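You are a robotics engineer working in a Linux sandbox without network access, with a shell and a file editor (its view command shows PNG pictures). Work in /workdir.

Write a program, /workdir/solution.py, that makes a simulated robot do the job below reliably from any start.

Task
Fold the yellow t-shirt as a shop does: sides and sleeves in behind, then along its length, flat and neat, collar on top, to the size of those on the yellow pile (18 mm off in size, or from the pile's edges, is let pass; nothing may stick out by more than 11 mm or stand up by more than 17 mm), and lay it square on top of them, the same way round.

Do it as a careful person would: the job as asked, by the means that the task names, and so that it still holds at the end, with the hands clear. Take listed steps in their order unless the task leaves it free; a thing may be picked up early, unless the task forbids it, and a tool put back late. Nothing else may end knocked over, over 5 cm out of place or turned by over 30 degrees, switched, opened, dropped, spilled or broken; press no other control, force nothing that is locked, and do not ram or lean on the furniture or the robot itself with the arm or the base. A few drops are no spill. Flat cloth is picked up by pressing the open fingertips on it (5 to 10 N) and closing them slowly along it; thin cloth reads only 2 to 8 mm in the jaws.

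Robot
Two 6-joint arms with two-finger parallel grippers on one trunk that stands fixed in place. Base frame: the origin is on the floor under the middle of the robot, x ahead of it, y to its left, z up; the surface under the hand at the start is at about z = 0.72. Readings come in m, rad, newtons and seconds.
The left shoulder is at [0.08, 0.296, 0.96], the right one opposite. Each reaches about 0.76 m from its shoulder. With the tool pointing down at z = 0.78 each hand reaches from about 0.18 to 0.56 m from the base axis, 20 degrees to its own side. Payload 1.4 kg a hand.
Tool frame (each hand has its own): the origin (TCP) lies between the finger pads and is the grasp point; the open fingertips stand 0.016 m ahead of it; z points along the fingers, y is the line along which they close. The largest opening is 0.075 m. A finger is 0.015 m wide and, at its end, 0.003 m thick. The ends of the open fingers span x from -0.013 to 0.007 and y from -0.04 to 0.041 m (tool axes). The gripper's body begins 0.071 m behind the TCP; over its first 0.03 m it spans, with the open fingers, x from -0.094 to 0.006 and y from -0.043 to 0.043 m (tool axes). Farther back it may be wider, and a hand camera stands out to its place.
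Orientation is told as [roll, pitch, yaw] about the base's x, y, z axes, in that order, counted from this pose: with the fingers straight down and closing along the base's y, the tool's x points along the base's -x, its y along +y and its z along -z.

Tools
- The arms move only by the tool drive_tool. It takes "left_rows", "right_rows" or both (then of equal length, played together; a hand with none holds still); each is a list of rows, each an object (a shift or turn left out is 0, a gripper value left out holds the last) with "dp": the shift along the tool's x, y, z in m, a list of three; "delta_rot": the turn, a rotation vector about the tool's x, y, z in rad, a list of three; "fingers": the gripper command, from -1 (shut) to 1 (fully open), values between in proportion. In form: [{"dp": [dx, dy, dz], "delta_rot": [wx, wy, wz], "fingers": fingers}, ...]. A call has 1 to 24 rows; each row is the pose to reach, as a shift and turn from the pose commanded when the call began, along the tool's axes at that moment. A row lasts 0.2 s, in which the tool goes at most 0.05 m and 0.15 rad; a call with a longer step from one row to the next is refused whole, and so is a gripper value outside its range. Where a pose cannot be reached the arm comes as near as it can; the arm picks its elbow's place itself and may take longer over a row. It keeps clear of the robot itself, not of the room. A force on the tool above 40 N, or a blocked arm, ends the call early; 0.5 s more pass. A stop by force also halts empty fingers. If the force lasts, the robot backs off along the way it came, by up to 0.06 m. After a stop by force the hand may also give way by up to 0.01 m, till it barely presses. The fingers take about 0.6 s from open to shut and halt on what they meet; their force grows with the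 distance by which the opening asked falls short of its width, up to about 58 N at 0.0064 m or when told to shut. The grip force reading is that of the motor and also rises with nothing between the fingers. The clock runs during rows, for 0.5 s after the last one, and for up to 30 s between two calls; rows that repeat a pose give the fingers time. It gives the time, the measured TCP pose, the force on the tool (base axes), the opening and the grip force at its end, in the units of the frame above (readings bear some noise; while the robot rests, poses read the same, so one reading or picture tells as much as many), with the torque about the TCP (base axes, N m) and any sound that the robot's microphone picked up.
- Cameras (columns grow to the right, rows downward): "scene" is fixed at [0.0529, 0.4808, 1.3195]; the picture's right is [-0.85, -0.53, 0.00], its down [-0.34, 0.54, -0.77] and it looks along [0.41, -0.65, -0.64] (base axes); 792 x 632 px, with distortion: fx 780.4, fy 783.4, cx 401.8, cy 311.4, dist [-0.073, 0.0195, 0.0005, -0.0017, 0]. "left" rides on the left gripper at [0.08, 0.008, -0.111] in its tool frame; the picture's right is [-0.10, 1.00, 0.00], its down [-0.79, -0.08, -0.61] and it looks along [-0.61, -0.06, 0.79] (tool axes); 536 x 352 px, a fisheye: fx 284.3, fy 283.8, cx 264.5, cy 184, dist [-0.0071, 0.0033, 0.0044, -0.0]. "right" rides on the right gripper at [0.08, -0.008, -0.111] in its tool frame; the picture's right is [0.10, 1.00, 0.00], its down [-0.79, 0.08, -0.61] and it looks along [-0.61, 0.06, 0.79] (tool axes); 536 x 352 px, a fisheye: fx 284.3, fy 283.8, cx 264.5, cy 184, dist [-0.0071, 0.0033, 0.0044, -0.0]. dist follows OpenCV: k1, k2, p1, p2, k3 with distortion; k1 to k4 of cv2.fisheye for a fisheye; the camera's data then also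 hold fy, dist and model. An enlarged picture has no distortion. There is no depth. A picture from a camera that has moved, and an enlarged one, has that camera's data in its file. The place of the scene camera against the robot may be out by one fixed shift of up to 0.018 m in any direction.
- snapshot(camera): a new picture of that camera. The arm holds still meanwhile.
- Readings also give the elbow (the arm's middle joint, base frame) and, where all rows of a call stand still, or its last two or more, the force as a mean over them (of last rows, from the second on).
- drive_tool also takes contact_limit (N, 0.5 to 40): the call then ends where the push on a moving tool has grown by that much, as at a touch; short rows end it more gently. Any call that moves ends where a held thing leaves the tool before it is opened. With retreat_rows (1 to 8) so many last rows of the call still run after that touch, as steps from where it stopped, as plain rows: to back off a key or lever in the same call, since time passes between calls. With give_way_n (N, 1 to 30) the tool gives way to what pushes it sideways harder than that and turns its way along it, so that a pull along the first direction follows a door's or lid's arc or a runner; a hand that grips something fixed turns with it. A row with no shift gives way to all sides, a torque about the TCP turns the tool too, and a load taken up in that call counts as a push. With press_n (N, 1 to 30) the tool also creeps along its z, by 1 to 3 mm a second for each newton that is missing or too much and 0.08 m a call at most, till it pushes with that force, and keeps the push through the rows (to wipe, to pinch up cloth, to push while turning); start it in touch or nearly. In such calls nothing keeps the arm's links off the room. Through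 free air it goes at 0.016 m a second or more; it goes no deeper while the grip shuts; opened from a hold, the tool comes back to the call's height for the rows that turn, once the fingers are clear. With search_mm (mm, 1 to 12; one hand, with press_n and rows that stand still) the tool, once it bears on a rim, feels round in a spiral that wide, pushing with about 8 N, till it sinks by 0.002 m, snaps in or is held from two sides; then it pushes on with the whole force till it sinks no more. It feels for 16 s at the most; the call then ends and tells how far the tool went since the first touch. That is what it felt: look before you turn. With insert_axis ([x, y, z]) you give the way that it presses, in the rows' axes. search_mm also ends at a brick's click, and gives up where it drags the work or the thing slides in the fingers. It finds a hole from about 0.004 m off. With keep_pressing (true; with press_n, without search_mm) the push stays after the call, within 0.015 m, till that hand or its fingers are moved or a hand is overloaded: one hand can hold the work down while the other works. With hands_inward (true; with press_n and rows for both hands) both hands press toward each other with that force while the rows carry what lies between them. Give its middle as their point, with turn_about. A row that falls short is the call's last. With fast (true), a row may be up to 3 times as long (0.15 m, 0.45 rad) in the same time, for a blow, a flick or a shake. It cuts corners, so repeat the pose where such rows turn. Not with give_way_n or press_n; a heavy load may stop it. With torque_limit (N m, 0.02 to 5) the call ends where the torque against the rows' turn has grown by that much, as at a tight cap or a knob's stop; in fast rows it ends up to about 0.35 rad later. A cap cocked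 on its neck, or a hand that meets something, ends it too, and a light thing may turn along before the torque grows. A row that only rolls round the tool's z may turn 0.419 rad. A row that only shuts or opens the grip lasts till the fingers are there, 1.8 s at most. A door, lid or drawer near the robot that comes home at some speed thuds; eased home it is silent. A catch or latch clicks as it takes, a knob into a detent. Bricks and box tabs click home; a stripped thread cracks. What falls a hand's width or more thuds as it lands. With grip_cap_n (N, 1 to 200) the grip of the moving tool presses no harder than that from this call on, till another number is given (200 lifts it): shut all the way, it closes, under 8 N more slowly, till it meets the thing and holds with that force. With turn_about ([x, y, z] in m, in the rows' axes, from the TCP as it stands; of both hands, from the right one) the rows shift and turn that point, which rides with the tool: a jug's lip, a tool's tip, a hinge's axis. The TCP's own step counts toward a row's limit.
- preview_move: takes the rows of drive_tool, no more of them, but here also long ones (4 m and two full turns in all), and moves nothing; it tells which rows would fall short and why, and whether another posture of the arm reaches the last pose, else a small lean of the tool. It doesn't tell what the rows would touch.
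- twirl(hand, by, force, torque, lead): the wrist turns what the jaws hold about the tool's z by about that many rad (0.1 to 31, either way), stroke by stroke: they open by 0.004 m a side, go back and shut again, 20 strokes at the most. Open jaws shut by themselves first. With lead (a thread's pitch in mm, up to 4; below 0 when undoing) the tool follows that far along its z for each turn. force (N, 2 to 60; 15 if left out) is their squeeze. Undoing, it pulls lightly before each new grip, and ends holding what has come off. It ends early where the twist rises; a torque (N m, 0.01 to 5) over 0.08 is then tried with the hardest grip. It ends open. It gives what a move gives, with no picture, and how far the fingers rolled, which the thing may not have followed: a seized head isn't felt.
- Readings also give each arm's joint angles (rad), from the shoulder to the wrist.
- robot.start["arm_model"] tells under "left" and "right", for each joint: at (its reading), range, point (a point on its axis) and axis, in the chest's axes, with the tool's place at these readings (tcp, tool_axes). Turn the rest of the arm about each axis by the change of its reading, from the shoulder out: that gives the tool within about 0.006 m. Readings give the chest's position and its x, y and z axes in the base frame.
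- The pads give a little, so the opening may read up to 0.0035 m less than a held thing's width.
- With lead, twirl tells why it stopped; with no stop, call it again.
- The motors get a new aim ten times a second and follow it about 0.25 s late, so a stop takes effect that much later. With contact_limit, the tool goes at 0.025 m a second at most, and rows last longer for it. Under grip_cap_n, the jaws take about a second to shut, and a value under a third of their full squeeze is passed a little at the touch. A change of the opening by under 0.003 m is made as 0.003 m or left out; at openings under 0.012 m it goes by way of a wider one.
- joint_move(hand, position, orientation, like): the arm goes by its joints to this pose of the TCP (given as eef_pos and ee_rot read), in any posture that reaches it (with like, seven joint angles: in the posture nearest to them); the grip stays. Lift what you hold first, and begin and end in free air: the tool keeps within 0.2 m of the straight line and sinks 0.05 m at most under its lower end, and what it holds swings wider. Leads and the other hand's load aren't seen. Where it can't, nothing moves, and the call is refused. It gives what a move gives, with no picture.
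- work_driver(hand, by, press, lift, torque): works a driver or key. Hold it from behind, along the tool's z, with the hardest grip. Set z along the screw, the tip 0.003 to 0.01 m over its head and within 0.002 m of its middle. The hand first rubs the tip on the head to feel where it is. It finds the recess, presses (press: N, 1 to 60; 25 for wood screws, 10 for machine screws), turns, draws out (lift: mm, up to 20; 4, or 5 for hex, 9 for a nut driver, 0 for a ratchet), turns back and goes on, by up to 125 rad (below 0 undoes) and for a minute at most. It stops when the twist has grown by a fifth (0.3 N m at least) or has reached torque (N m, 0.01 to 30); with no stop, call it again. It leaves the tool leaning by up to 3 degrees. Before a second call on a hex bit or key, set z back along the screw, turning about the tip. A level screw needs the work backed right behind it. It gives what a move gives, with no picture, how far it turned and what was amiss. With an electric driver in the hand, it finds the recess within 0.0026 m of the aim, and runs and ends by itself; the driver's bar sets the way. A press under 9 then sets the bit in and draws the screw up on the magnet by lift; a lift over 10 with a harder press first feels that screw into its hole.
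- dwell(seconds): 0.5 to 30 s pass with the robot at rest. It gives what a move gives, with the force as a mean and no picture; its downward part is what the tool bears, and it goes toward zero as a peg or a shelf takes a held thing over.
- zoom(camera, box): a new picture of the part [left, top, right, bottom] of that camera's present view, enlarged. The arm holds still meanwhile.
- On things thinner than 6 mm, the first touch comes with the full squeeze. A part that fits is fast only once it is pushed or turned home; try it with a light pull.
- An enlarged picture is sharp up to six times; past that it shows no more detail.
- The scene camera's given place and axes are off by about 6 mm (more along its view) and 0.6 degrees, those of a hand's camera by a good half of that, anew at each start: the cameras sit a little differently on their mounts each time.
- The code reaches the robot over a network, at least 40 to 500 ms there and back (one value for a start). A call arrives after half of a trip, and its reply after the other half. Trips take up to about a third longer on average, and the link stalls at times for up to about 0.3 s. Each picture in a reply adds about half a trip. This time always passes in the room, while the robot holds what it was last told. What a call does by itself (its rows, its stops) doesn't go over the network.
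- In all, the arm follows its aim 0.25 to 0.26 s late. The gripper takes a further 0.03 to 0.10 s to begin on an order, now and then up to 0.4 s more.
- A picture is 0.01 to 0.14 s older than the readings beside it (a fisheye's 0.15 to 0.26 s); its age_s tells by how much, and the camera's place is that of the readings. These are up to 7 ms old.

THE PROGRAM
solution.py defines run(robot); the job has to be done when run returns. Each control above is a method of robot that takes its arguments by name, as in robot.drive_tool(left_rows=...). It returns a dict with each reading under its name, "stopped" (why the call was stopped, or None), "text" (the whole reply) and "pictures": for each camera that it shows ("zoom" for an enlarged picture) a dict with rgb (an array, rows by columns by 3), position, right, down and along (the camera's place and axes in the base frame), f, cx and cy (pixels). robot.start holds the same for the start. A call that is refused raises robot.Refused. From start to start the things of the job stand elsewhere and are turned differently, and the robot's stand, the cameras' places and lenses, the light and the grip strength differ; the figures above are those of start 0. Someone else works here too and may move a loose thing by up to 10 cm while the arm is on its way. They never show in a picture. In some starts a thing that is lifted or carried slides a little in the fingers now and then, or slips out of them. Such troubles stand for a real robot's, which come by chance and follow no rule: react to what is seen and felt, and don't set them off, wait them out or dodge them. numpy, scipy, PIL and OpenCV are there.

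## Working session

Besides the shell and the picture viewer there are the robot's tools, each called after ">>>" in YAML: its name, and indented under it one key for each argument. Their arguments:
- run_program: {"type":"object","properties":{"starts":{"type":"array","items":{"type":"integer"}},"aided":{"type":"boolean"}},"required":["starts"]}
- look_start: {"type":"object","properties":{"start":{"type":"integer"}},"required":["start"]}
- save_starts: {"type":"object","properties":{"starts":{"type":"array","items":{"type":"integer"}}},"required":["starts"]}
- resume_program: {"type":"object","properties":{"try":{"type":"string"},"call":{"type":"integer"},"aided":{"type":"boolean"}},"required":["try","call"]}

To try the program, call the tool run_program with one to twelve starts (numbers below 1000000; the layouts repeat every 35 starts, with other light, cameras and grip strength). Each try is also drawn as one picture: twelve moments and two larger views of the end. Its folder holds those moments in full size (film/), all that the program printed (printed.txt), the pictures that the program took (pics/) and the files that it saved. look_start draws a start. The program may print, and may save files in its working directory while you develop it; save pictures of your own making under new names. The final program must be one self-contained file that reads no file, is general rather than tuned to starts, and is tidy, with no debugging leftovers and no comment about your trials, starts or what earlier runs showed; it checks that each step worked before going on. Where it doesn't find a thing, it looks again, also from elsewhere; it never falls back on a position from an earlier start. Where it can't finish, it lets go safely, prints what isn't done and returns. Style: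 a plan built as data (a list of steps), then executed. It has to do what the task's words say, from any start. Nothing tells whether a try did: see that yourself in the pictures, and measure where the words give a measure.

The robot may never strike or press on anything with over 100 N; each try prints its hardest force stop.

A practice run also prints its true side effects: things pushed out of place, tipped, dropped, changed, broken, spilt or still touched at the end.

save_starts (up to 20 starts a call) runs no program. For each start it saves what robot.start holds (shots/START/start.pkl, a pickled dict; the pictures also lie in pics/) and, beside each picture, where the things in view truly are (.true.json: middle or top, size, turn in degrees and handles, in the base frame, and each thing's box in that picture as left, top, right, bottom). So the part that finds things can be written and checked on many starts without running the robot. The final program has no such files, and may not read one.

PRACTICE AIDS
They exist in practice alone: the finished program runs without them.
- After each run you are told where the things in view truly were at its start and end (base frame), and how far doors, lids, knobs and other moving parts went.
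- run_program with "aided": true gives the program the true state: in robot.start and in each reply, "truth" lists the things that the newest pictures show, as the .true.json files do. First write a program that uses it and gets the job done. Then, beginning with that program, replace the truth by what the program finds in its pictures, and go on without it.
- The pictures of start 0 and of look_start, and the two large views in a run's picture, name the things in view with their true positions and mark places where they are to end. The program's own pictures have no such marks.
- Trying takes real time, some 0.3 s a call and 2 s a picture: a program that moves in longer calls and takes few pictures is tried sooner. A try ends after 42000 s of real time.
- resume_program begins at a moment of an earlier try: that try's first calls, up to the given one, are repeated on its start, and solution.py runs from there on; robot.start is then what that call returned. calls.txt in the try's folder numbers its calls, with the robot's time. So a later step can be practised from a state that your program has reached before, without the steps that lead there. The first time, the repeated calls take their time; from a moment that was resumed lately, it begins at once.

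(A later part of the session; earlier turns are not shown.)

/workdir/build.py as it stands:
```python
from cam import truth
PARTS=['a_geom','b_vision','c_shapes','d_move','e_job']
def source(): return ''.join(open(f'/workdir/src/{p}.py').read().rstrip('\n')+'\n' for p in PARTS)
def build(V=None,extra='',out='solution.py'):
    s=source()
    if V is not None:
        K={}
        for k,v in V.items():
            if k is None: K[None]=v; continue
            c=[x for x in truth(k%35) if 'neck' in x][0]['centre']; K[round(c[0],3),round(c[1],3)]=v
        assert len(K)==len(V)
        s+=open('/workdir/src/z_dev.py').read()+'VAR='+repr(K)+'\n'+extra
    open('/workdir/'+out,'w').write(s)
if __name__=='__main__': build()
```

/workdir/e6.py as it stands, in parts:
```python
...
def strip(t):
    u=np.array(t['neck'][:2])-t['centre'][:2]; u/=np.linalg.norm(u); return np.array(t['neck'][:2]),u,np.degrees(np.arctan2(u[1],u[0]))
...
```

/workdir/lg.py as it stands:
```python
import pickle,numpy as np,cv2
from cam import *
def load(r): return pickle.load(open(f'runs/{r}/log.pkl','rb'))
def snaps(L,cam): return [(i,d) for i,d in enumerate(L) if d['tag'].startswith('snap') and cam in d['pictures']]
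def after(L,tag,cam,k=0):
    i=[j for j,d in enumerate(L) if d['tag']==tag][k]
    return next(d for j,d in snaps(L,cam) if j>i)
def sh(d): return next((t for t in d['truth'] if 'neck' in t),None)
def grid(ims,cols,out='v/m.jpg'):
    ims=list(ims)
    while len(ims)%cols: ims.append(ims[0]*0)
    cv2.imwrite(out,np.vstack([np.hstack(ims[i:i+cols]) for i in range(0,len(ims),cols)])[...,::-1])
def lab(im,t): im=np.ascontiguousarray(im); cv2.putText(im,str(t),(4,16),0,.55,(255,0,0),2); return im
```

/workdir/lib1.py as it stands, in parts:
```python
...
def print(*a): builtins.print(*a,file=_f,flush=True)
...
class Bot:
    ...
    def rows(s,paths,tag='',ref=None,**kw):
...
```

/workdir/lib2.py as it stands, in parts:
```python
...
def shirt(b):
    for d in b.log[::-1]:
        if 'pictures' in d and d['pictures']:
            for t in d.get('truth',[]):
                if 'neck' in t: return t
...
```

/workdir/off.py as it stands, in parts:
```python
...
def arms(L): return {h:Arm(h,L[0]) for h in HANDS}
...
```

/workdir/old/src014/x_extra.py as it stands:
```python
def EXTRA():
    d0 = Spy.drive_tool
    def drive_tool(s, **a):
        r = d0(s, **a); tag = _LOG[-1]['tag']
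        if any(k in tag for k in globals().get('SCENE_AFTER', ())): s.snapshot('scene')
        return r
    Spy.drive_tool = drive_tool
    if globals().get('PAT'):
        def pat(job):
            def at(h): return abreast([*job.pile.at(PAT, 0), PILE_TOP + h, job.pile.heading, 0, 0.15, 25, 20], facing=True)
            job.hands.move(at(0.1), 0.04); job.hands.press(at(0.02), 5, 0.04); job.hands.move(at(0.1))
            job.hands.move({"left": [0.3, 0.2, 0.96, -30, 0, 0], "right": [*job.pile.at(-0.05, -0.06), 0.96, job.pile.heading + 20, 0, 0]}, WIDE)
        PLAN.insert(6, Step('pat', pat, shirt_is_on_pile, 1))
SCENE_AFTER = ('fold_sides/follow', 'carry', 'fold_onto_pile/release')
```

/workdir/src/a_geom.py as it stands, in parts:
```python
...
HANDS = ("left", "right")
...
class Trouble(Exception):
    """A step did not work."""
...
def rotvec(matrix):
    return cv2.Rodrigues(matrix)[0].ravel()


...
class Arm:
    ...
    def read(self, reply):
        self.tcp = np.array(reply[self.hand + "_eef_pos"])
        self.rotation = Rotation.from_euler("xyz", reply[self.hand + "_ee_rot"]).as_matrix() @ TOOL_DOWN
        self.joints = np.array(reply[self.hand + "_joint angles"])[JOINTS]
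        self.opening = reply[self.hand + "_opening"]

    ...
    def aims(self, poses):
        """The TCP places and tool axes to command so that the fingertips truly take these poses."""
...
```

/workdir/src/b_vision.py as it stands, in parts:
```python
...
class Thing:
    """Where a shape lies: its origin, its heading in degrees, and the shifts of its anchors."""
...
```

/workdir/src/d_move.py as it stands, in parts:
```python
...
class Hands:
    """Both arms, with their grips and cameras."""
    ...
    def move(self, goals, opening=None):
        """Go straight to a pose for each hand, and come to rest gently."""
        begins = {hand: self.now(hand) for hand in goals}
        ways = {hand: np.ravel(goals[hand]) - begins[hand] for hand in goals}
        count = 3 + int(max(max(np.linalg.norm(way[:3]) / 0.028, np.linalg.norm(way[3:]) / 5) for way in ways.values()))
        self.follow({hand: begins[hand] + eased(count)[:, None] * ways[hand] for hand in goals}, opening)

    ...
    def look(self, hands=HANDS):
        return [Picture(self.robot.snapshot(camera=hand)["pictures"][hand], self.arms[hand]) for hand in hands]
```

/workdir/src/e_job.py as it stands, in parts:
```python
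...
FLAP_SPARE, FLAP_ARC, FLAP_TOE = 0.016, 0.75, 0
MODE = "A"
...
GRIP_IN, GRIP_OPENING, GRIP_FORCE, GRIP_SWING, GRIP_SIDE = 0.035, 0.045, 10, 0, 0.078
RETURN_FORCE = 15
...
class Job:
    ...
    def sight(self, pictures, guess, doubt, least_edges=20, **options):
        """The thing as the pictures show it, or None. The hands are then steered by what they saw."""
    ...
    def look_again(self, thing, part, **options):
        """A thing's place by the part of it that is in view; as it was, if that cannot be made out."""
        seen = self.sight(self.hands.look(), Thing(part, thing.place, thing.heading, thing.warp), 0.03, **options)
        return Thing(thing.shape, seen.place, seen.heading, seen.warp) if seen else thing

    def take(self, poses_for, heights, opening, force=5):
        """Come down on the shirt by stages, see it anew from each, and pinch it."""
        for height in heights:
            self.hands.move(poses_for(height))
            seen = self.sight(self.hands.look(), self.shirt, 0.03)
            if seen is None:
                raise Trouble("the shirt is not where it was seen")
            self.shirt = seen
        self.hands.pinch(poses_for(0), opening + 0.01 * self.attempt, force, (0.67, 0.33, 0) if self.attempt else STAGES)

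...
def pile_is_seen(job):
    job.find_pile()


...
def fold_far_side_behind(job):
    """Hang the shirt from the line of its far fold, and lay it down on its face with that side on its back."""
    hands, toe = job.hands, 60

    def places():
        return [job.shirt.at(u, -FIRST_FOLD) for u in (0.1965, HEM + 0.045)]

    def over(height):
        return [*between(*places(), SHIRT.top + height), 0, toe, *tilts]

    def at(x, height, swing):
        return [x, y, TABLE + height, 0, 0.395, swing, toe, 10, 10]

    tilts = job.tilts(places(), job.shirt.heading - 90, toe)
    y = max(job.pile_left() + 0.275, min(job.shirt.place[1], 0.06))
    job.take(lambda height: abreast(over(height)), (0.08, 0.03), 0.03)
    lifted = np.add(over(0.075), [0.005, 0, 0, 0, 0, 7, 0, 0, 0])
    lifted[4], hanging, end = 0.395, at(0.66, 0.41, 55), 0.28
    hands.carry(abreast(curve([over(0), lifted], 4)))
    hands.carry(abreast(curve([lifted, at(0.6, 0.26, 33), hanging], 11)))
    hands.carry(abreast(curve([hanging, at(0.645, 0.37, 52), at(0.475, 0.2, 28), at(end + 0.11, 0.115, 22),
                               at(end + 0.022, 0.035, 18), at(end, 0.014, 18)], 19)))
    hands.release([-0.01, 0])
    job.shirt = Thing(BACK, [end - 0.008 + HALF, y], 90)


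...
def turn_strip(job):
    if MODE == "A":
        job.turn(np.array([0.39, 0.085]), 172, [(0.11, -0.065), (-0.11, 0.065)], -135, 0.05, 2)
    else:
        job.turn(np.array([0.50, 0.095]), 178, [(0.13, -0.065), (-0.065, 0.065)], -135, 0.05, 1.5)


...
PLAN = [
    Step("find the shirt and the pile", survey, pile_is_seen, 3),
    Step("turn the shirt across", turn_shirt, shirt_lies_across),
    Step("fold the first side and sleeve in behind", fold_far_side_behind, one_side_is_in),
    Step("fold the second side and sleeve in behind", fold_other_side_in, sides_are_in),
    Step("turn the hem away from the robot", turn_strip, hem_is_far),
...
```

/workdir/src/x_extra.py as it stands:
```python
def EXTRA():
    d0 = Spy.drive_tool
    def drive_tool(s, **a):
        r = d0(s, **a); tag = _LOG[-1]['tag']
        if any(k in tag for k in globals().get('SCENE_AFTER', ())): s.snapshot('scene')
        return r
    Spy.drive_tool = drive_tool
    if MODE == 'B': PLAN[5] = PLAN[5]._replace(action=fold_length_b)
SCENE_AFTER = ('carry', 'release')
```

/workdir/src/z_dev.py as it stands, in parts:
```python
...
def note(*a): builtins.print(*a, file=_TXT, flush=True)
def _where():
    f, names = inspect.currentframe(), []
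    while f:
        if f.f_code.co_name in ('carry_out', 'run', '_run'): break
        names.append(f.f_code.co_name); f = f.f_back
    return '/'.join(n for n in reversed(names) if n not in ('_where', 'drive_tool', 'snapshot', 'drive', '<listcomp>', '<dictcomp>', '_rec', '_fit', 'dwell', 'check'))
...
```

```bash
cd /workdir && cat > d2.py <<'E'
"""dry runs over all layouts: shortfalls, and tilt / finger height difference at each pinch"""
from build import *
import sys,dry,pickle,numpy as np,io,contextlib
from scipy.spatial.transform import Rotation as Rot
for mode in sys.argv[1]:
    build({None:dict(MODE=mode)},open('src/x_extra.py').read(),'tmp/sol_dry.py'); rows=[]
    for s in range(35):
        f=io.StringIO()
        with contextlib.redirect_stdout(f): dry.dry(s,'/workdir/tmp/sol_dry.py')
        L=pickle.load(open('tmp/log.pkl','rb')); out=[]
        for d in L:
            if d['tag'].endswith('/pinch') or d['tag'].endswith('slide/follow') or d['tag'].endswith('slide/press'):
                o=''
                for h in('left','right'):
                    if h+'_rows' in d['args']:
                        R=Rot.from_euler('xyz',d[h+'_ee_rot']).as_matrix()@np.diag([-1.,1,-1]); o+='%2d/%-2d '%(np.degrees(np.arccos(-R[2,2])),abs(np.degrees(np.arcsin(R[2,1]))))
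                out.append(o)
        t=f.getvalue().strip().split('\n'); print(mode,'%2d'%s,'|'.join(out),t[:-1][:2] if len(t)>1 else '')
E
python d2.py A; python d2.py B | cut -c1-5,54-200 | head -8
```

```text
A  0  5/3   0/0  | 0/0  17/6  | 6/0  12/0  |24/0   5/0  | 0/0   0/0  | 0/0  11/0  |26/0  29/0  | 0/0  | 0/0  |24/0  19/0  | 0/0  | 0/0   
A  1  8/4   0/0  | 0/0  10/5  |11/0   5/0  |29/0   2/0  | 0/0   0/0  | 0/0  11/0  |26/0  29/0  | 0/0  | 0/0  |24/0  19/0  | 0/0  | 0/0   
A  2  2/0   0/0  | 0/0  13/5  | 8/0   8/0  |26/0   5/0  | 0/0   0/0  | 0/0  11/0  |26/0  29/0  | 0/0  | 0/0  |24/0  19/0  | 0/0  | 0/0   
A  3 23/10  0/0  | 0/0   5/3  |17/0   2/0  |35/0   2/0  | 0/0   0/0  | 0/0  11/0  |24/0  29/0  | 1/0  | 0/0  |24/0  19/0  | 0/0  | 2/1   
A  4  0/0   0/0  | 0/0  14/5  | 8/0  11/0  |26/0   5/0  | 0/0   0/0  | 0/0  11/0  |26/0  29/0  | 0/0  | 0/0  |24/0  19/0  | 0/0  | 0/0   
A  5  0/0   0/0  | 0/0  13/5  | 8/0   9/0  |26/0   5/0  | 0/0   0/0  | 0/0  11/0  |26/0  29/0  | 0/0  | 0/0  |24/0  19/0  | 0/0  | 0/0   
A  6  0/0   0/0  | 0/0  14/5  | 8/0  11/0  |26/0   5/0  | 0/0   0/0  | 0/0  11/0  |26/0  29/0  | 0/0  | 0/0  |24/0  19/0  | 0/0  | 0/0   
A  7 13/8   0/0  | 0/0  23/6  | 5/0  17/0  |23/0  11/0  | 0/0   0/0  | 0/0  11/0  |24/0  29/0  | 0/0  | 0/0  |24/0  19/0  | 0/0  | 0/0   
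A  8 14/8   0/0  | 0/0  14/6  | 8/0  11/0  |24/0   5/0  | 0/0   0/0  | 0/0  11/0  |26/0  29/0  | 0/0  | 0/0  |24/0  19/0  | 0/0  | 0/0   
A  9  7/4   0/0  | 0/0  14/5  | 8/0  11/0  |26/0   5/0  | 0/0   0/0  | 0/0  11/0  |24/0  29/0  | 0/0  | 0/0  |24/0  19/0  | 0/0  | 0/0   
A 10 10/3   0/0  | 0/0   9/4  |11/0   5/0  |29/0   2/0  | 0/0   0/0  | 0/0  11/0  |26/0  29/0  | 0/0  | 0/0  |24/0  19/0  | 0/0  | 0/0   
A 11  9/5   0/0  | 0/0  12/5  | 8/0   8/0  |26/0   5/0  | 0/0   0/0  | 0/0  11/0  |26/0  29/0  | 0/0  | 0/0  |24/0  19/0  | 0/0  | 0/0   
A 12  8/2   0/0  | 0/0   8/4  |14/0   5/0  |30/0   2/0  | 0/0   0/0  | 0/0  11/0  |26/0  29/0  | 0/0  | 0/0  |24/0  19/0  | 0/0  | 0/0   
A 13 14/4   0/0  | 0/0   6/3  |17/0   2/0  |35/0   2/0  | 0/0   0/0  | 0/0  11/0  |26/0  29/0  | 0/0  | 0/0  |24/0  19/0  | 0/0  | 0/0   
A 14  0/0   0/0  | 0/0  17/6  | 6/0  14/0  |24/0   5/0  | 0/0   0/0  | 0/0  11/0  |26/0  29/0  | 0/0  | 0/0  |24/0  19/0  | 0/0  | 0/0   
A 15 13/4   0/0  | 0/0   6/3  |17/0   2/0  |35/0   2/0  | 0/0   0/0  | 0/0  11/0  |26/0  29/0  | 0/0  | 0/0  |24/0  19/0  | 0/0  | 0/0   
A 16  0/0   0/0  | 0/0  23/6  | 5/0  17/0  |23/0  11/0  | 0/0   0/0  | 0/0  11/0  |26/0  29/0  | 0/0  | 0/0  |24/0  19/0  | 0/0  | 0/0   
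A 17  0/0   0/0  | 0/0  14/5  | 8/0  11/0  |26/0   5/0  | 0/0   0/0  | 0/0  11/0  |26/0  29/0  | 0/0  | 0/0  |24/0  19/0  | 0/0  | 0/0   
A 18  4/2   0/0  | 0/0  14/5  | 8/0  11/0  |26/0   5/0  | 0/0   0/0  | 0/0  11/0  |26/0  29/0  | 0/0  | 0/0  |24/0  19/0  | 0/0  | 0/0   
A 19  0/0   0/0  | 0/0  10/4  |11/0   5/0  |29/0   2/0  | 0/0   0/0  | 0/0  11/0  |26/0  29/0  | 0/0  | 0/0  |24/0  19/0  | 0/0  | 0/0   
A 20  0/0   0/0  | 0/0  13/5  | 8/0   8/0  |26/0   5/0  | 0/0   0/0  | 0/0  11/0  |26/0  29/0  | 0/0  | 0/0  |24/0  19/0  | 0/0  | 0/0   
A 21  3/2   0/0  | 0/0  14/5  | 8/0   9/0  |26/0   5/0  | 0/0   0/0  | 0/0  11/0  |24/0  29/0  | 0/0  | 0/0  |24/0  19/0  | 0/0  | 0/0   
A 22 10/5   0/0  | 0/0  14/6  | 8/0  11/0  |26/0   5/0  | 0/0   0/0  | 0/0  11/0  |26/0  29/0  | 0/0  | 0/0  |24/0  19/0  | 0/0  | 0/0   
A 23  5/2   0/0  | 0/0  13/5  | 8/0   9/0  |26/0   5/0  | 0/0   0/0  | 0/0  11/0  |26/0  29/0  | 0/0  | 0/0  |24/0  19/0  | 0/0  | 0/0   
A 24  0/0   0/0  | 0/0  18/6  | 5/0  14/0  |23/0   8/0  | 0/0   0/0  | 0/0  11/0  |26/0  29/0  | 0/0  | 0/0  |24/0  19/0  | 0/0  | 0/0   
A 25  0/0   0/0  | 0/0  12/5  | 8/0   8/0  |26/0   5/0  | 0/0   0/0  | 0/0  11/0  |26/0  29/0  | 0/0  | 0/0  |24/0  19/0  | 0/0  | 0/0   
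A 26  3/2   0/0  | 0/0  17/6  | 6/0  14/0  |24/0   5/0  | 0/0   0/0  | 0/0  11/0  |26/0  29/0  | 0/0  | 0/0  |24/0  19/0  | 0/0  | 0/0   
A 27  7/3   0/0  | 0/0  12/5  | 8/0   8/0  |26/0   5/0  | 0/0   0/0  | 0/0  11/0  |24/0  29/0  | 0/0  | 0/0  |24/0  19/0  | 0/0  | 0/0   
A 28 12/6   0/0  | 0/0  13/5  | 8/0   8/0  |26/0   5/0  | 0/0   0/0  | 0/0  11/0  |26/0  29/0  | 0/0  | 0/0  |24/0  19/0  | 0/0  | 0/0   
A 29  0/0   0/0  | 0/0  14/5  | 8/0  11/0  |26/0   5/0  | 0/0   0/0  | 0/0  11/0  |24/0  29/0  | 0/0  | 0/0  |24/0  19/0  | 0/0  | 0/0   
A 30 12/5   0/0  | 0/0  10/5  |11/0   5/0  |29/0   2/0  | 0/0   0/0  | 0/0  11/0  |26/0  29/0  | 0/0  | 0/0  |24/0  19/0  | 0/0  | 0/0   
A 31  9/4   0/0  | 0/0  21/6  | 5/0  17/0  |23/0   8/0  | 0/0   0/0  | 0/0  11/0  |26/0  29/0  | 0/0  | 0/0  |24/0  19/0  | 0/0  | 0/0   
A 32  0/0   0/0  | 0/0  15/6  | 8/0  11/0  |24/0   5/0  | 0/0   0/0  | 0/0  11/0  |26/0  29/0  | 0/0  | 0/0  |24/0  19/0  | 0/0  | 0/0   
A 33  9/6   0/0  | 0/0  18/6  | 5/0  14/0  |23/0   8/0  | 0/0   0/0  | 0/0  11/0  |26/0  29/0  | 0/0  | 0/0  |24/0  19/0  | 0/0  | 0/0   
A 34  0/0   0/0  | 0/0  18/6  | 5/0  14/0  |23/0   8/0  | 0/0   0/0  | 0/0  11/0  |24/0  29/0  | 0/0  | 0/0  |24/0  19/0  | 0/0  | 0/0   
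B  0 0  | 0/0   0/0  | 0/0  27/4  |24/0  19/0  | 0/0  | 0/0  |24/0  20/0  | 0/0  | 0/0   
B  1 0  | 0/0   0/0  | 0/0  27/4  |24/0  19/0  | 0/0  | 0/0  |24/0  20/0  | 0/0  | 0/0   
B  2 0  | 0/0   0/0  | 0/0  27/4  |24/0  19/0  | 0/0  | 0/0  |24/0  20/0  | 0/0  | 0/0   
B  3 0  | 0/0   0/0  | 0/0  27/4  |24/0  19/0  | 1/0  | 0/0  |24/0  20/0  | 0/0  | 2/1   
B  4 0  | 0/0   0/0  | 0/0  27/4  |24/0  19/0  | 0/0  | 0/0  |24/0  20/0  | 0/0  | 0/0   
B  5 0  | 0/0   0/0  | 0/0  27/4  |24/0  19/0  | 0/0  | 0/0  |24/0  20/0  | 0/0  | 0/0   
B  6 0  | 0/0   0/0  | 0/0  27/4  |24/0  19/0  | 0/0  | 0/0  |24/0  20/0  | 0/0  | 0/0   
B  7 0  | 0/0   0/0  | 0/0  27/4  |24/0  19/0  | 0/0  | 0/0  |24/0  20/0  | 0/0  | 0/0   
```

```bash
cd /workdir && sed -i 's/hands, toe = job.hands, 60/hands, toe = job.hands, 70/; s/np.array(\[0.39, 0.085\]), 172/np.array([0.405, 0.09]), 174/' src/e_job.py && cat > src/x_ghost.py <<'E'
def EXTRA():
    global fit, search
    if MODE == 'B': PLAN[5] = PLAN[5]._replace(action=fold_length_b)
    real = [True]; f0, s0, l0 = fit, search, Hands.look
    def fit(p, g, *a, **k):
        if real[0]: return f0(p, g, *a, **k)
        g.edge_count, g.agreement = 300, 1.; return g
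    def search(p, shape, area, hs): return s0(p, shape, area, hs) if real[0] else Thing(shape, [(area[0]+area[1])/2, (area[2]+area[3])/2], np.mean(hs))
    Hands.look = lambda s, hands=HANDS: l0(s, hands) if real[0] else []
    def seen(job): pile_is_seen(job); real[0] = False
    PLAN[0] = PLAN[0]._replace(check=seen)
    Hands.check_hold = lambda s: None
    Hands.press = lambda s, poses, force, opening: s.move(poses, opening)
    Hands.pinch = lambda s, poses, opening, *a: s.move(poses, 0.004)
    globals()['mark'] = lambda *a: None
    w0 = Hands.follow
    def follow(s, paths, opening=None, **o):
        paths = {h: np.atleast_2d(p).copy() for h, p in paths.items()}; rows = {}
        if min(p[:, 2].min() for p in paths.values()) < .83:
            for h, p in paths.items():
                arm = s.arms[h]; rows[h + '_rows'] = [{'dp': (arm.rotation.T @ (q - arm.tcp)).tolist(), 'delta_rot': rotvec(arm.rotation.T @ R).tolist()} for q, R in arm.aims(p[-24:])]
            try: t = s.robot.r.preview_move(**rows)['text'].replace('\n', ' ')
            except s.robot.Refused as e: t = 'REF ' + str(e)
            note('PREV', _where(), t)
        for p in paths.values(): p[:, 2] = np.maximum(p[:, 2], np.where(p[:, 1] < -.24, .81, .757))
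        try: w0(s, paths, opening)
        except Trouble: pass
    Hands.follow = follow
E
python -c "
from build import *
build({3:dict(MODE='A'),16:dict(MODE='A'),30:dict(MODE='A'),7:dict(MODE='B'),13:dict(MODE='B'),26:dict(MODE='A')},open('src/x_ghost.py').read())"
```

```text
(no output)
```

>>> run_program:
  starts: [3,16,30]
  aided: true

```text
start 3: the program ran to its end; ended at 169 s after 111 calls; force stops 0; side effects: none; picture: runs/015_start3/film.png
truly, at the start (base frame, m): yellow t-shirt middle [0.506, -0.073, 0.722], its own corners (two of the hem, then the upper outer ends) [[0.275, 0.144, 0.722], [0.223, -0.217, 0.723], [0.593, -0.363, 0.723], [0.67, 0.18, 0.723]], the middle of its top edge [0.728, -0.105, 0.722], 100% lying open; folded yellow t-shirt middle [0.475, -0.548, 0.772], turned -88.0 degrees; folded yellow t-shirt middle [0.488, -0.547, 0.751], turned -87.0 degrees; folded yellow t-shirt middle [0.479, -0.544, 0.73], turned -90.0 degrees; red tape gun middle [0.414, 0.364, 0.749], turned 10.0 degrees
truly, at the end (base frame, m): yellow t-shirt middle [0.506, -0.073, 0.722], its own corners (two of the hem, then the upper outer ends) [[0.275, 0.144, 0.722], [0.223, -0.217, 0.723], [0.593, -0.363, 0.723], [0.67, 0.18, 0.723]], the middle of its top edge [0.728, -0.105, 0.722], 100% lying open; folded yellow t-shirt middle [0.475, -0.548, 0.772], turned -88.0 degrees; red tape gun middle [0.414, 0.364, 0.749], turned 10.0 degrees; folded yellow t-shirt middle [0.479, -0.544, 0.73], turned -90.0 degrees; brown carton right bottom flap middle [0.308, 0.595, 0.724], turned to -0.0 degrees (shut 90.0, open 0.0); brown carton right wall middle [0.39, 0.595, 0.724], turned to 2.0 degrees (shut 90.0, open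 0.0); brown carton back bottom flap middle [0.304, 0.63, 0.731], turned to 0.0 degrees (shut 90.0, open 0.0); brown carton back wall middle [0.39, 0.63, 0.731], turned to 178.0 degrees (shut 90.0, open 0.0); brown carton right top flap middle [0.473, 0.595, 0.724], turned to -0.0 degrees (shut 90.0, open 0.0); brown carton back top flap middle [0.477, 0.63, 0.731], turned to 0.0 degrees (shut 90.0, open 0.0)
truly, parts that move: brown carton right bottom flap turns from 90 (shut) to 0 (open) degrees: -0 at the start, -0 to -0 on the way, -0 at the end; brown carton right wall turns from 90 (shut) to 0 (open) degrees: 2 at the start, 2 to 2 on the way, 2 at the end; brown carton back bottom flap turns from 90 (shut) to 0 (open) degrees: 0 at the start, 0 to 0 on the way, 0 at the end; brown carton right top flap turns from 90 (shut) to 0 (open) degrees: -0 at the start, -0 to -0 on the way, -0 at the end; brown carton back wall turns from 90 (shut) to 0 (open) degrees: 178 at the start, 178 to 178 on the way, 178 at the end; brown carton back top flap turns from 90 (shut) to 0 (open) degrees: 0 at the start, 0 to 0 on the way, 0 at the end

start 16: the program ran to its end; ended at 162 s after 110 calls; force stops 0; side effects: none; picture: runs/015_start16/film.png
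truly, at the start (base frame, m): yellow t-shirt middle [0.458, 0.095, 0.722], its own corners (two of the hem, then the upper outer ends) [[0.199, 0.278, 0.722], [0.198, -0.087, 0.723], [0.584, -0.18, 0.722], [0.585, 0.369, 0.723]], the middle of its top edge [0.682, 0.095, 0.722], 100% lying open; folded yellow t-shirt middle [0.355, -0.312, 0.772], turned -74.0 degrees; folded yellow t-shirt middle [0.367, -0.307, 0.751], turned -73.0 degrees; folded yellow t-shirt middle [0.36, -0.302, 0.73], turned -75.0 degrees; red tape gun middle [0.364, 0.564, 0.749], turned 10.0 degrees
truly, at the end (base frame, m): yellow t-shirt middle [0.458, 0.095, 0.722], its own corners (two of the hem, then the upper outer ends) [[0.199, 0.278, 0.722], [0.198, -0.087, 0.723], [0.584, -0.18, 0.722], [0.585, 0.369, 0.723]], the middle of its top edge [0.682, 0.095, 0.722], 100% lying open; folded yellow t-shirt middle [0.355, -0.312, 0.772], turned -74.0 degrees; folded yellow t-shirt middle [0.367, -0.307, 0.751], turned -73.0 degrees; folded yellow t-shirt middle [0.36, -0.302, 0.73], turned -75.0 degrees; red tape gun middle [0.364, 0.564, 0.749], turned 10.0 degrees

start 30: the program ran to its end; ended at 176 s after 110 calls; force stops 0; side effects: none; picture: runs/015_start30/film.png
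truly, at the start (base frame, m): yellow t-shirt middle [0.475, -0.042, 0.722], its own corners (two of the hem, then the upper outer ends) [[0.227, 0.157, 0.722], [0.204, -0.207, 0.723], [0.584, -0.324, 0.723], [0.619, 0.224, 0.723]], the middle of its top edge [0.699, -0.056, 0.722], 100% lying open; folded yellow t-shirt middle [0.396, -0.445, 0.772], turned -106.0 degrees; folded yellow t-shirt middle [0.404, -0.456, 0.751], turned -105.0 degrees; folded yellow t-shirt middle [0.4, -0.447, 0.73], turned -107.0 degrees
truly, at the end (base frame, m): yellow t-shirt middle [0.475, -0.042, 0.722], its own corners (two of the hem, then the upper outer ends) [[0.227, 0.157, 0.722], [0.204, -0.207, 0.723], [0.584, -0.324, 0.723], [0.619, 0.224, 0.723]], the middle of its top edge [0.699, -0.056, 0.722], 100% lying open; folded yellow t-shirt middle [0.396, -0.445, 0.772], turned -106.0 degrees; folded yellow t-shirt middle [0.404, -0.456, 0.751], turned -105.0 degrees; folded yellow t-shirt middle [0.4, -0.447, 0.73], turned -107.0 degrees; red tape gun middle [0.414, 0.414, 0.749], turned 10.0 degrees; brown carton right bottom flap middle [0.308, 0.645, 0.724], turned to -0.0 degrees (shut 90.0, open 0.0); brown carton right wall middle [0.39, 0.645, 0.724], turned to 2.0 degrees (shut 90.0, open 0.0)
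truly, parts that move: brown carton right bottom flap turns from 90 (shut) to 0 (open) degrees: -0 at the start, -0 to -0 on the way, -0 at the end; brown carton right wall turns from 90 (shut) to 0 (open) degrees: 2 at the start, 2 to 2 on the way, 2 at the end
```

>>> run_program:
  starts: [7,13]
  aided: true

```text
start 7: the program ran to its end; ended at 158 s after 109 calls; force stops 0; side effects: none; picture: runs/016_start7/film.png
truly, at the start (base frame, m): yellow t-shirt middle [0.52, 0.118, 0.722], its own corners (two of the hem, then the upper outer ends) [[0.272, 0.316, 0.722], [0.25, -0.048, 0.723], [0.63, -0.163, 0.722], [0.663, 0.385, 0.723]], the middle of its top edge [0.744, 0.105, 0.722], 100% lying open; folded yellow t-shirt middle [0.405, -0.291, 0.772], turned -96.0 degrees; folded yellow t-shirt middle [0.414, -0.297, 0.751], turned -95.0 degrees; folded yellow t-shirt middle [0.408, -0.293, 0.73], turned -98.0 degrees; red tape gun middle [0.414, 0.564, 0.749], turned 10.0 degrees
truly, at the end (base frame, m): yellow t-shirt middle [0.52, 0.118, 0.722], its own corners (two of the hem, then the upper outer ends) [[0.272, 0.316, 0.722], [0.25, -0.048, 0.723], [0.63, -0.163, 0.722], [0.663, 0.385, 0.723]], the middle of its top edge [0.744, 0.105, 0.722], 100% lying open; folded yellow t-shirt middle [0.405, -0.291, 0.772], turned -96.0 degrees; folded yellow t-shirt middle [0.414, -0.297, 0.751], turned -95.0 degrees; folded yellow t-shirt middle [0.408, -0.293, 0.73], turned -98.0 degrees; red tape gun middle [0.414, 0.564, 0.749], turned 10.0 degrees

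start 13: the program ran to its end; ended at 167 s after 109 calls; force stops 0; side effects: none; picture: runs/016_start13/film.png
truly, at the start (base frame, m): yellow t-shirt middle [0.471, -0.071, 0.722], its own corners (two of the hem, then the upper outer ends) [[0.222, 0.126, 0.722], [0.202, -0.239, 0.723], [0.583, -0.352, 0.723], [0.612, 0.196, 0.723]], the middle of its top edge [0.695, -0.083, 0.722], 100% lying open; folded yellow t-shirt middle [0.343, -0.514, 0.772], turned -76.0 degrees; folded yellow t-shirt middle [0.355, -0.508, 0.751], turned -75.0 degrees; folded yellow t-shirt middle [0.348, -0.504, 0.73], turned -77.0 degrees; red tape gun middle [0.364, 0.364, 0.749], turned 10.0 degrees
truly, at the end (base frame, m): yellow t-shirt middle [0.471, -0.071, 0.722], its own corners (two of the hem, then the upper outer ends) [[0.222, 0.126, 0.722], [0.202, -0.239, 0.723], [0.583, -0.352, 0.723], [0.612, 0.196, 0.723]], the middle of its top edge [0.695, -0.083, 0.722], 100% lying open; folded yellow t-shirt middle [0.343, -0.514, 0.772], turned -76.0 degrees; red tape gun middle [0.364, 0.364, 0.749], turned 10.0 degrees; folded yellow t-shirt middle [0.355, -0.508, 0.751], turned -75.0 degrees; folded yellow t-shirt middle [0.348, -0.504, 0.73], turned -77.0 degrees; brown carton right wall middle [0.34, 0.595, 0.724], turned to 2.0 degrees (shut 90.0, open 0.0); brown carton right bottom flap middle [0.258, 0.595, 0.724], turned to -0.0 degrees (shut 90.0, open 0.0); brown carton right top flap middle [0.423, 0.595, 0.724], turned to -0.0 degrees (shut 90.0, open 0.0); brown carton back wall middle [0.34, 0.63, 0.731], turned to 178.0 degrees (shut 90.0, open 0.0); brown carton back bottom flap middle [0.254, 0.63, 0.731], turned to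 0.0 degrees (shut 90.0, open 0.0); brown carton back top flap middle [0.427, 0.63, 0.731], turned to 0.0 degrees (shut 90.0, open 0.0)
truly, parts that move: brown carton right wall turns from 90 (shut) to 0 (open) degrees: 2 at the start, 2 to 2 on the way, 2 at the end; brown carton right top flap turns from 90 (shut) to 0 (open) degrees: -0 at the start, -0 to -0 on the way, -0 at the end; brown carton right bottom flap turns from 90 (shut) to 0 (open) degrees: -0 at the start, -0 to -0 on the way, -0 at the end; brown carton back wall turns from 90 (shut) to 0 (open) degrees: 178 at the start, 178 to 178 on the way, 178 at the end; brown carton back bottom flap turns from 90 (shut) to 0 (open) degrees: 0 at the start, 0 to 0 on the way, 0 at the end; brown carton back top flap turns from 90 (shut) to 0 (open) degrees: 0 at the start, 0 to 0 on the way, 0 at the end
```

```bash
cd /workdir; ls -l --time-style=full-iso runs/01[56]*/log.txt; for r in runs/01[56]*; do echo $r; tail -3 $r/log.txt | cut -c1-100;  grep -E 'PREV' $r/log.txt | cut -d' ' -f3- | cut -c1-60 | sort | uniq -c | sort -rn | head -3; done
```

```text
-rw-r--r-- 1 agent agent 15348 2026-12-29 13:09:09.884724891 +0000 runs/015_start16/log.txt
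-rw-r--r-- 1 agent agent 15554 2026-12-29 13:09:54.308703913 +0000 runs/015_start3/log.txt
-rw-r--r-- 1 agent agent 15340 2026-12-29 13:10:15.692702952 +0000 runs/015_start30/log.txt
-rw-r--r-- 1 agent agent 15343 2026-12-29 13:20:15.732676005 +0000 runs/016_start13/log.txt
-rw-r--r-- 1 agent agent 15325 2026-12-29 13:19:19.508678530 +0000 runs/016_start7/log.txt
runs/015_start16
      r [ 0.3656 -0.3089  0.8779] off [-0.1 -2.5 -1.1] F [0.3, 0.4, -1.2] 0.075
66 pile_is_home/find_pile/find/move/follow/follow 7 t=162.2 real=525 
      r [ 0.3182 -0.323   0.9873] off [-0.9  1.8 -0.7] F [-0.9, 0.5, -0.6] 0.075
     44 every row is in reach
runs/015_start3
      r [ 0.4576 -0.5517  0.8775] off [-0.4  0.  -1.5] F [-6.0, 4.7, 0.3] 0.0748
67 pile_is_home/find_pile/find/move/follow/follow 9 t=169.0 real=569 
      r [ 0.406  -0.5511  0.9879] off [-0.9  0.7 -0.1] F [4.3, -3.4, 1.4] 0.0748
     44 every row is in reach
runs/015_start30
      r [ 0.3991 -0.4469  0.8765] off [ 1.1  0.1 -0.6] F [-0.5, 0.1, -0.4] 0.075
66 pile_is_home/find_pile/find/move/follow/follow 7 t=175.7 real=591 
      r [ 0.3483 -0.4342  0.9885] off [-0.2 -1.3  0.5] F [3.1, -1.1, 2.2] 0.075
     44 every row is in reach
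runs/016_start13
      r [ 0.3421 -0.5183  0.8785] off [-0.7  1.5 -0. ] F [-1.0, 0.6, -1.9] 0.0749
66 pile_is_home/find_pile/find/move/follow/follow 7 t=166.7 real=542 
      r [ 0.2934 -0.5326  0.987 ] off [ 0.4 -3.  -1. ] F [0.6, -0.7, -1.4] 0.0749
     43 every row is in reach
runs/016_start7
      r [ 0.405  -0.2953  0.8775] off [-0.7 -2.4 -1.1] F [0.9, 0.7, -1.7] 0.0751
66 pile_is_home/find_pile/find/move/follow/follow 7 t=158.1 real=488 
      r [ 0.3568 -0.287   0.9885] off [1.  0.9 0.5] F [3.7, -0.2, 0.6] 0.0751
     43 every row is in reach
```

```bash
cd /workdir && grep -hE 'TROUBLE|>>' runs/01[56]*/log.txt | sort | uniq -c; python - <<'E'
from lg import *
import glob
for r in sorted(glob.glob('runs/01[56]*')):
    L=load(r[5:]); o=[]
    for i,d in enumerate(L):
        if 'args' in d and not d['tag'].startswith('snap'):
            for h in('left','right'):
                if h+'_rows' in d['args'] and h+'_aim' in d:
                    e=np.linalg.norm(d[h+'_tip']-d[h+'_aim'][:3]); n=len(d['args'][h+'_rows'])
                    if e>.008 and n<24: o.append((i,d['tag'][:30],h[0],round(e*1e3)))
            dt=d['clock']-L[i-1]['clock']
            if dt>.2*n+2.0: o.append((i,d['tag'][:34],n,round(dt,1)))
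    print(r,o)
E
```

```text
runs/015_start16 []
runs/015_start3 []
runs/015_start30 []
runs/016_start13 []
runs/016_start7 []
```

```bash
cd /workdir && python - <<'E'
s=open('src/e_job.py').read()
s=s.replace('''            seen = self.sight(self.hands.look(), self.shirt, 0.03)
            if seen is None:
                raise Trouble("the shirt is not where it was seen")
            self.shirt = seen
''','''            self.shirt = self.look_again(self.shirt, self.shirt.shape)
''')
open('src/e_job.py','w').write(s)
E
cat > mk8.py <<'E'
from build import *
G=lambda m,i,o,f,s:dict(MODE=m,GRIP_IN=i,GRIP_OPENING=o,GRIP_FORCE=f,GRIP_SWING=s)
V={0:G('A',.035,.045,10,0),1:G('A',.02,.06,10,12),3:G('A',.03,.075,10,8),4:G('A',.045,.06,15,0),5:G('A',.028,.045,10,8),7:G('A',.02,.06,6,12),8:G('A',.035,.045,6,0),
   13:G('B',.04,.045,10,0),16:G('B',.045,.06,10,0),26:G('B',.025,.06,10,-10),30:G('B',.04,.045,18,0),44:G('B',.03,.06,6,-6)}
for i,s in enumerate(V): V[s].update(FLAP_TOE=[0,40][i%2],FLAP_ARC=[.75,.6][i//2%2],RETURN_FORCE=[12,20][i//3%2])
build(V,open('src/x_extra.py').read()); print(list(V))
E
python mk8.py && python dry.py 0 44 26
```

```text
[0, 1, 3, 4, 5, 7, 8, 13, 16, 26, 30, 44]
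0 clock 171 cpu 2.5Traceback (most recent call last):
  File "/workdir/dry.py", line 41, in <module>
    for s in sys.argv[1:]: dry(int(s))
                           ~~~^^^^^^^^
  File "/workdir/dry.py", line 6, in dry
    T=truth(start); os.chdir('/workdir/tmp'); G={}; exec(open(path).read(),G); R0=G['TOOL_DOWN']
  File "/workdir/cam.py", line 31, in truth
    for t in json.load(open(f'shots/{s}/pics/000_{c}.true.json'))['things']: seen[(t['name'],tuple(t['centre']))]=t
                       ~~~~^^^^^^^^^^^^^^^^^^^^^^^^^^^^^^^^^^^^^
FileNotFoundError: [Errno 2] No such file or directory: 'shots/44/pics/000_scene.true.json'
```

```bash
cd /workdir && python dry.py 9 26 && head -1 tmp/log.txt
```

```text
9 clock 179 cpu 2.9
26 clock 171 cpu 2.8
VAR {'MODE': 'B', 'GRIP_IN': 0.025, 'GRIP_OPENING': 0.06, 'GRIP_FORCE': 10, 'GRIP_SWING': -10, 'FLAP_TOE': 40, 'FLAP_ARC': 0.75, 'RETURN_FORCE': 20}
```

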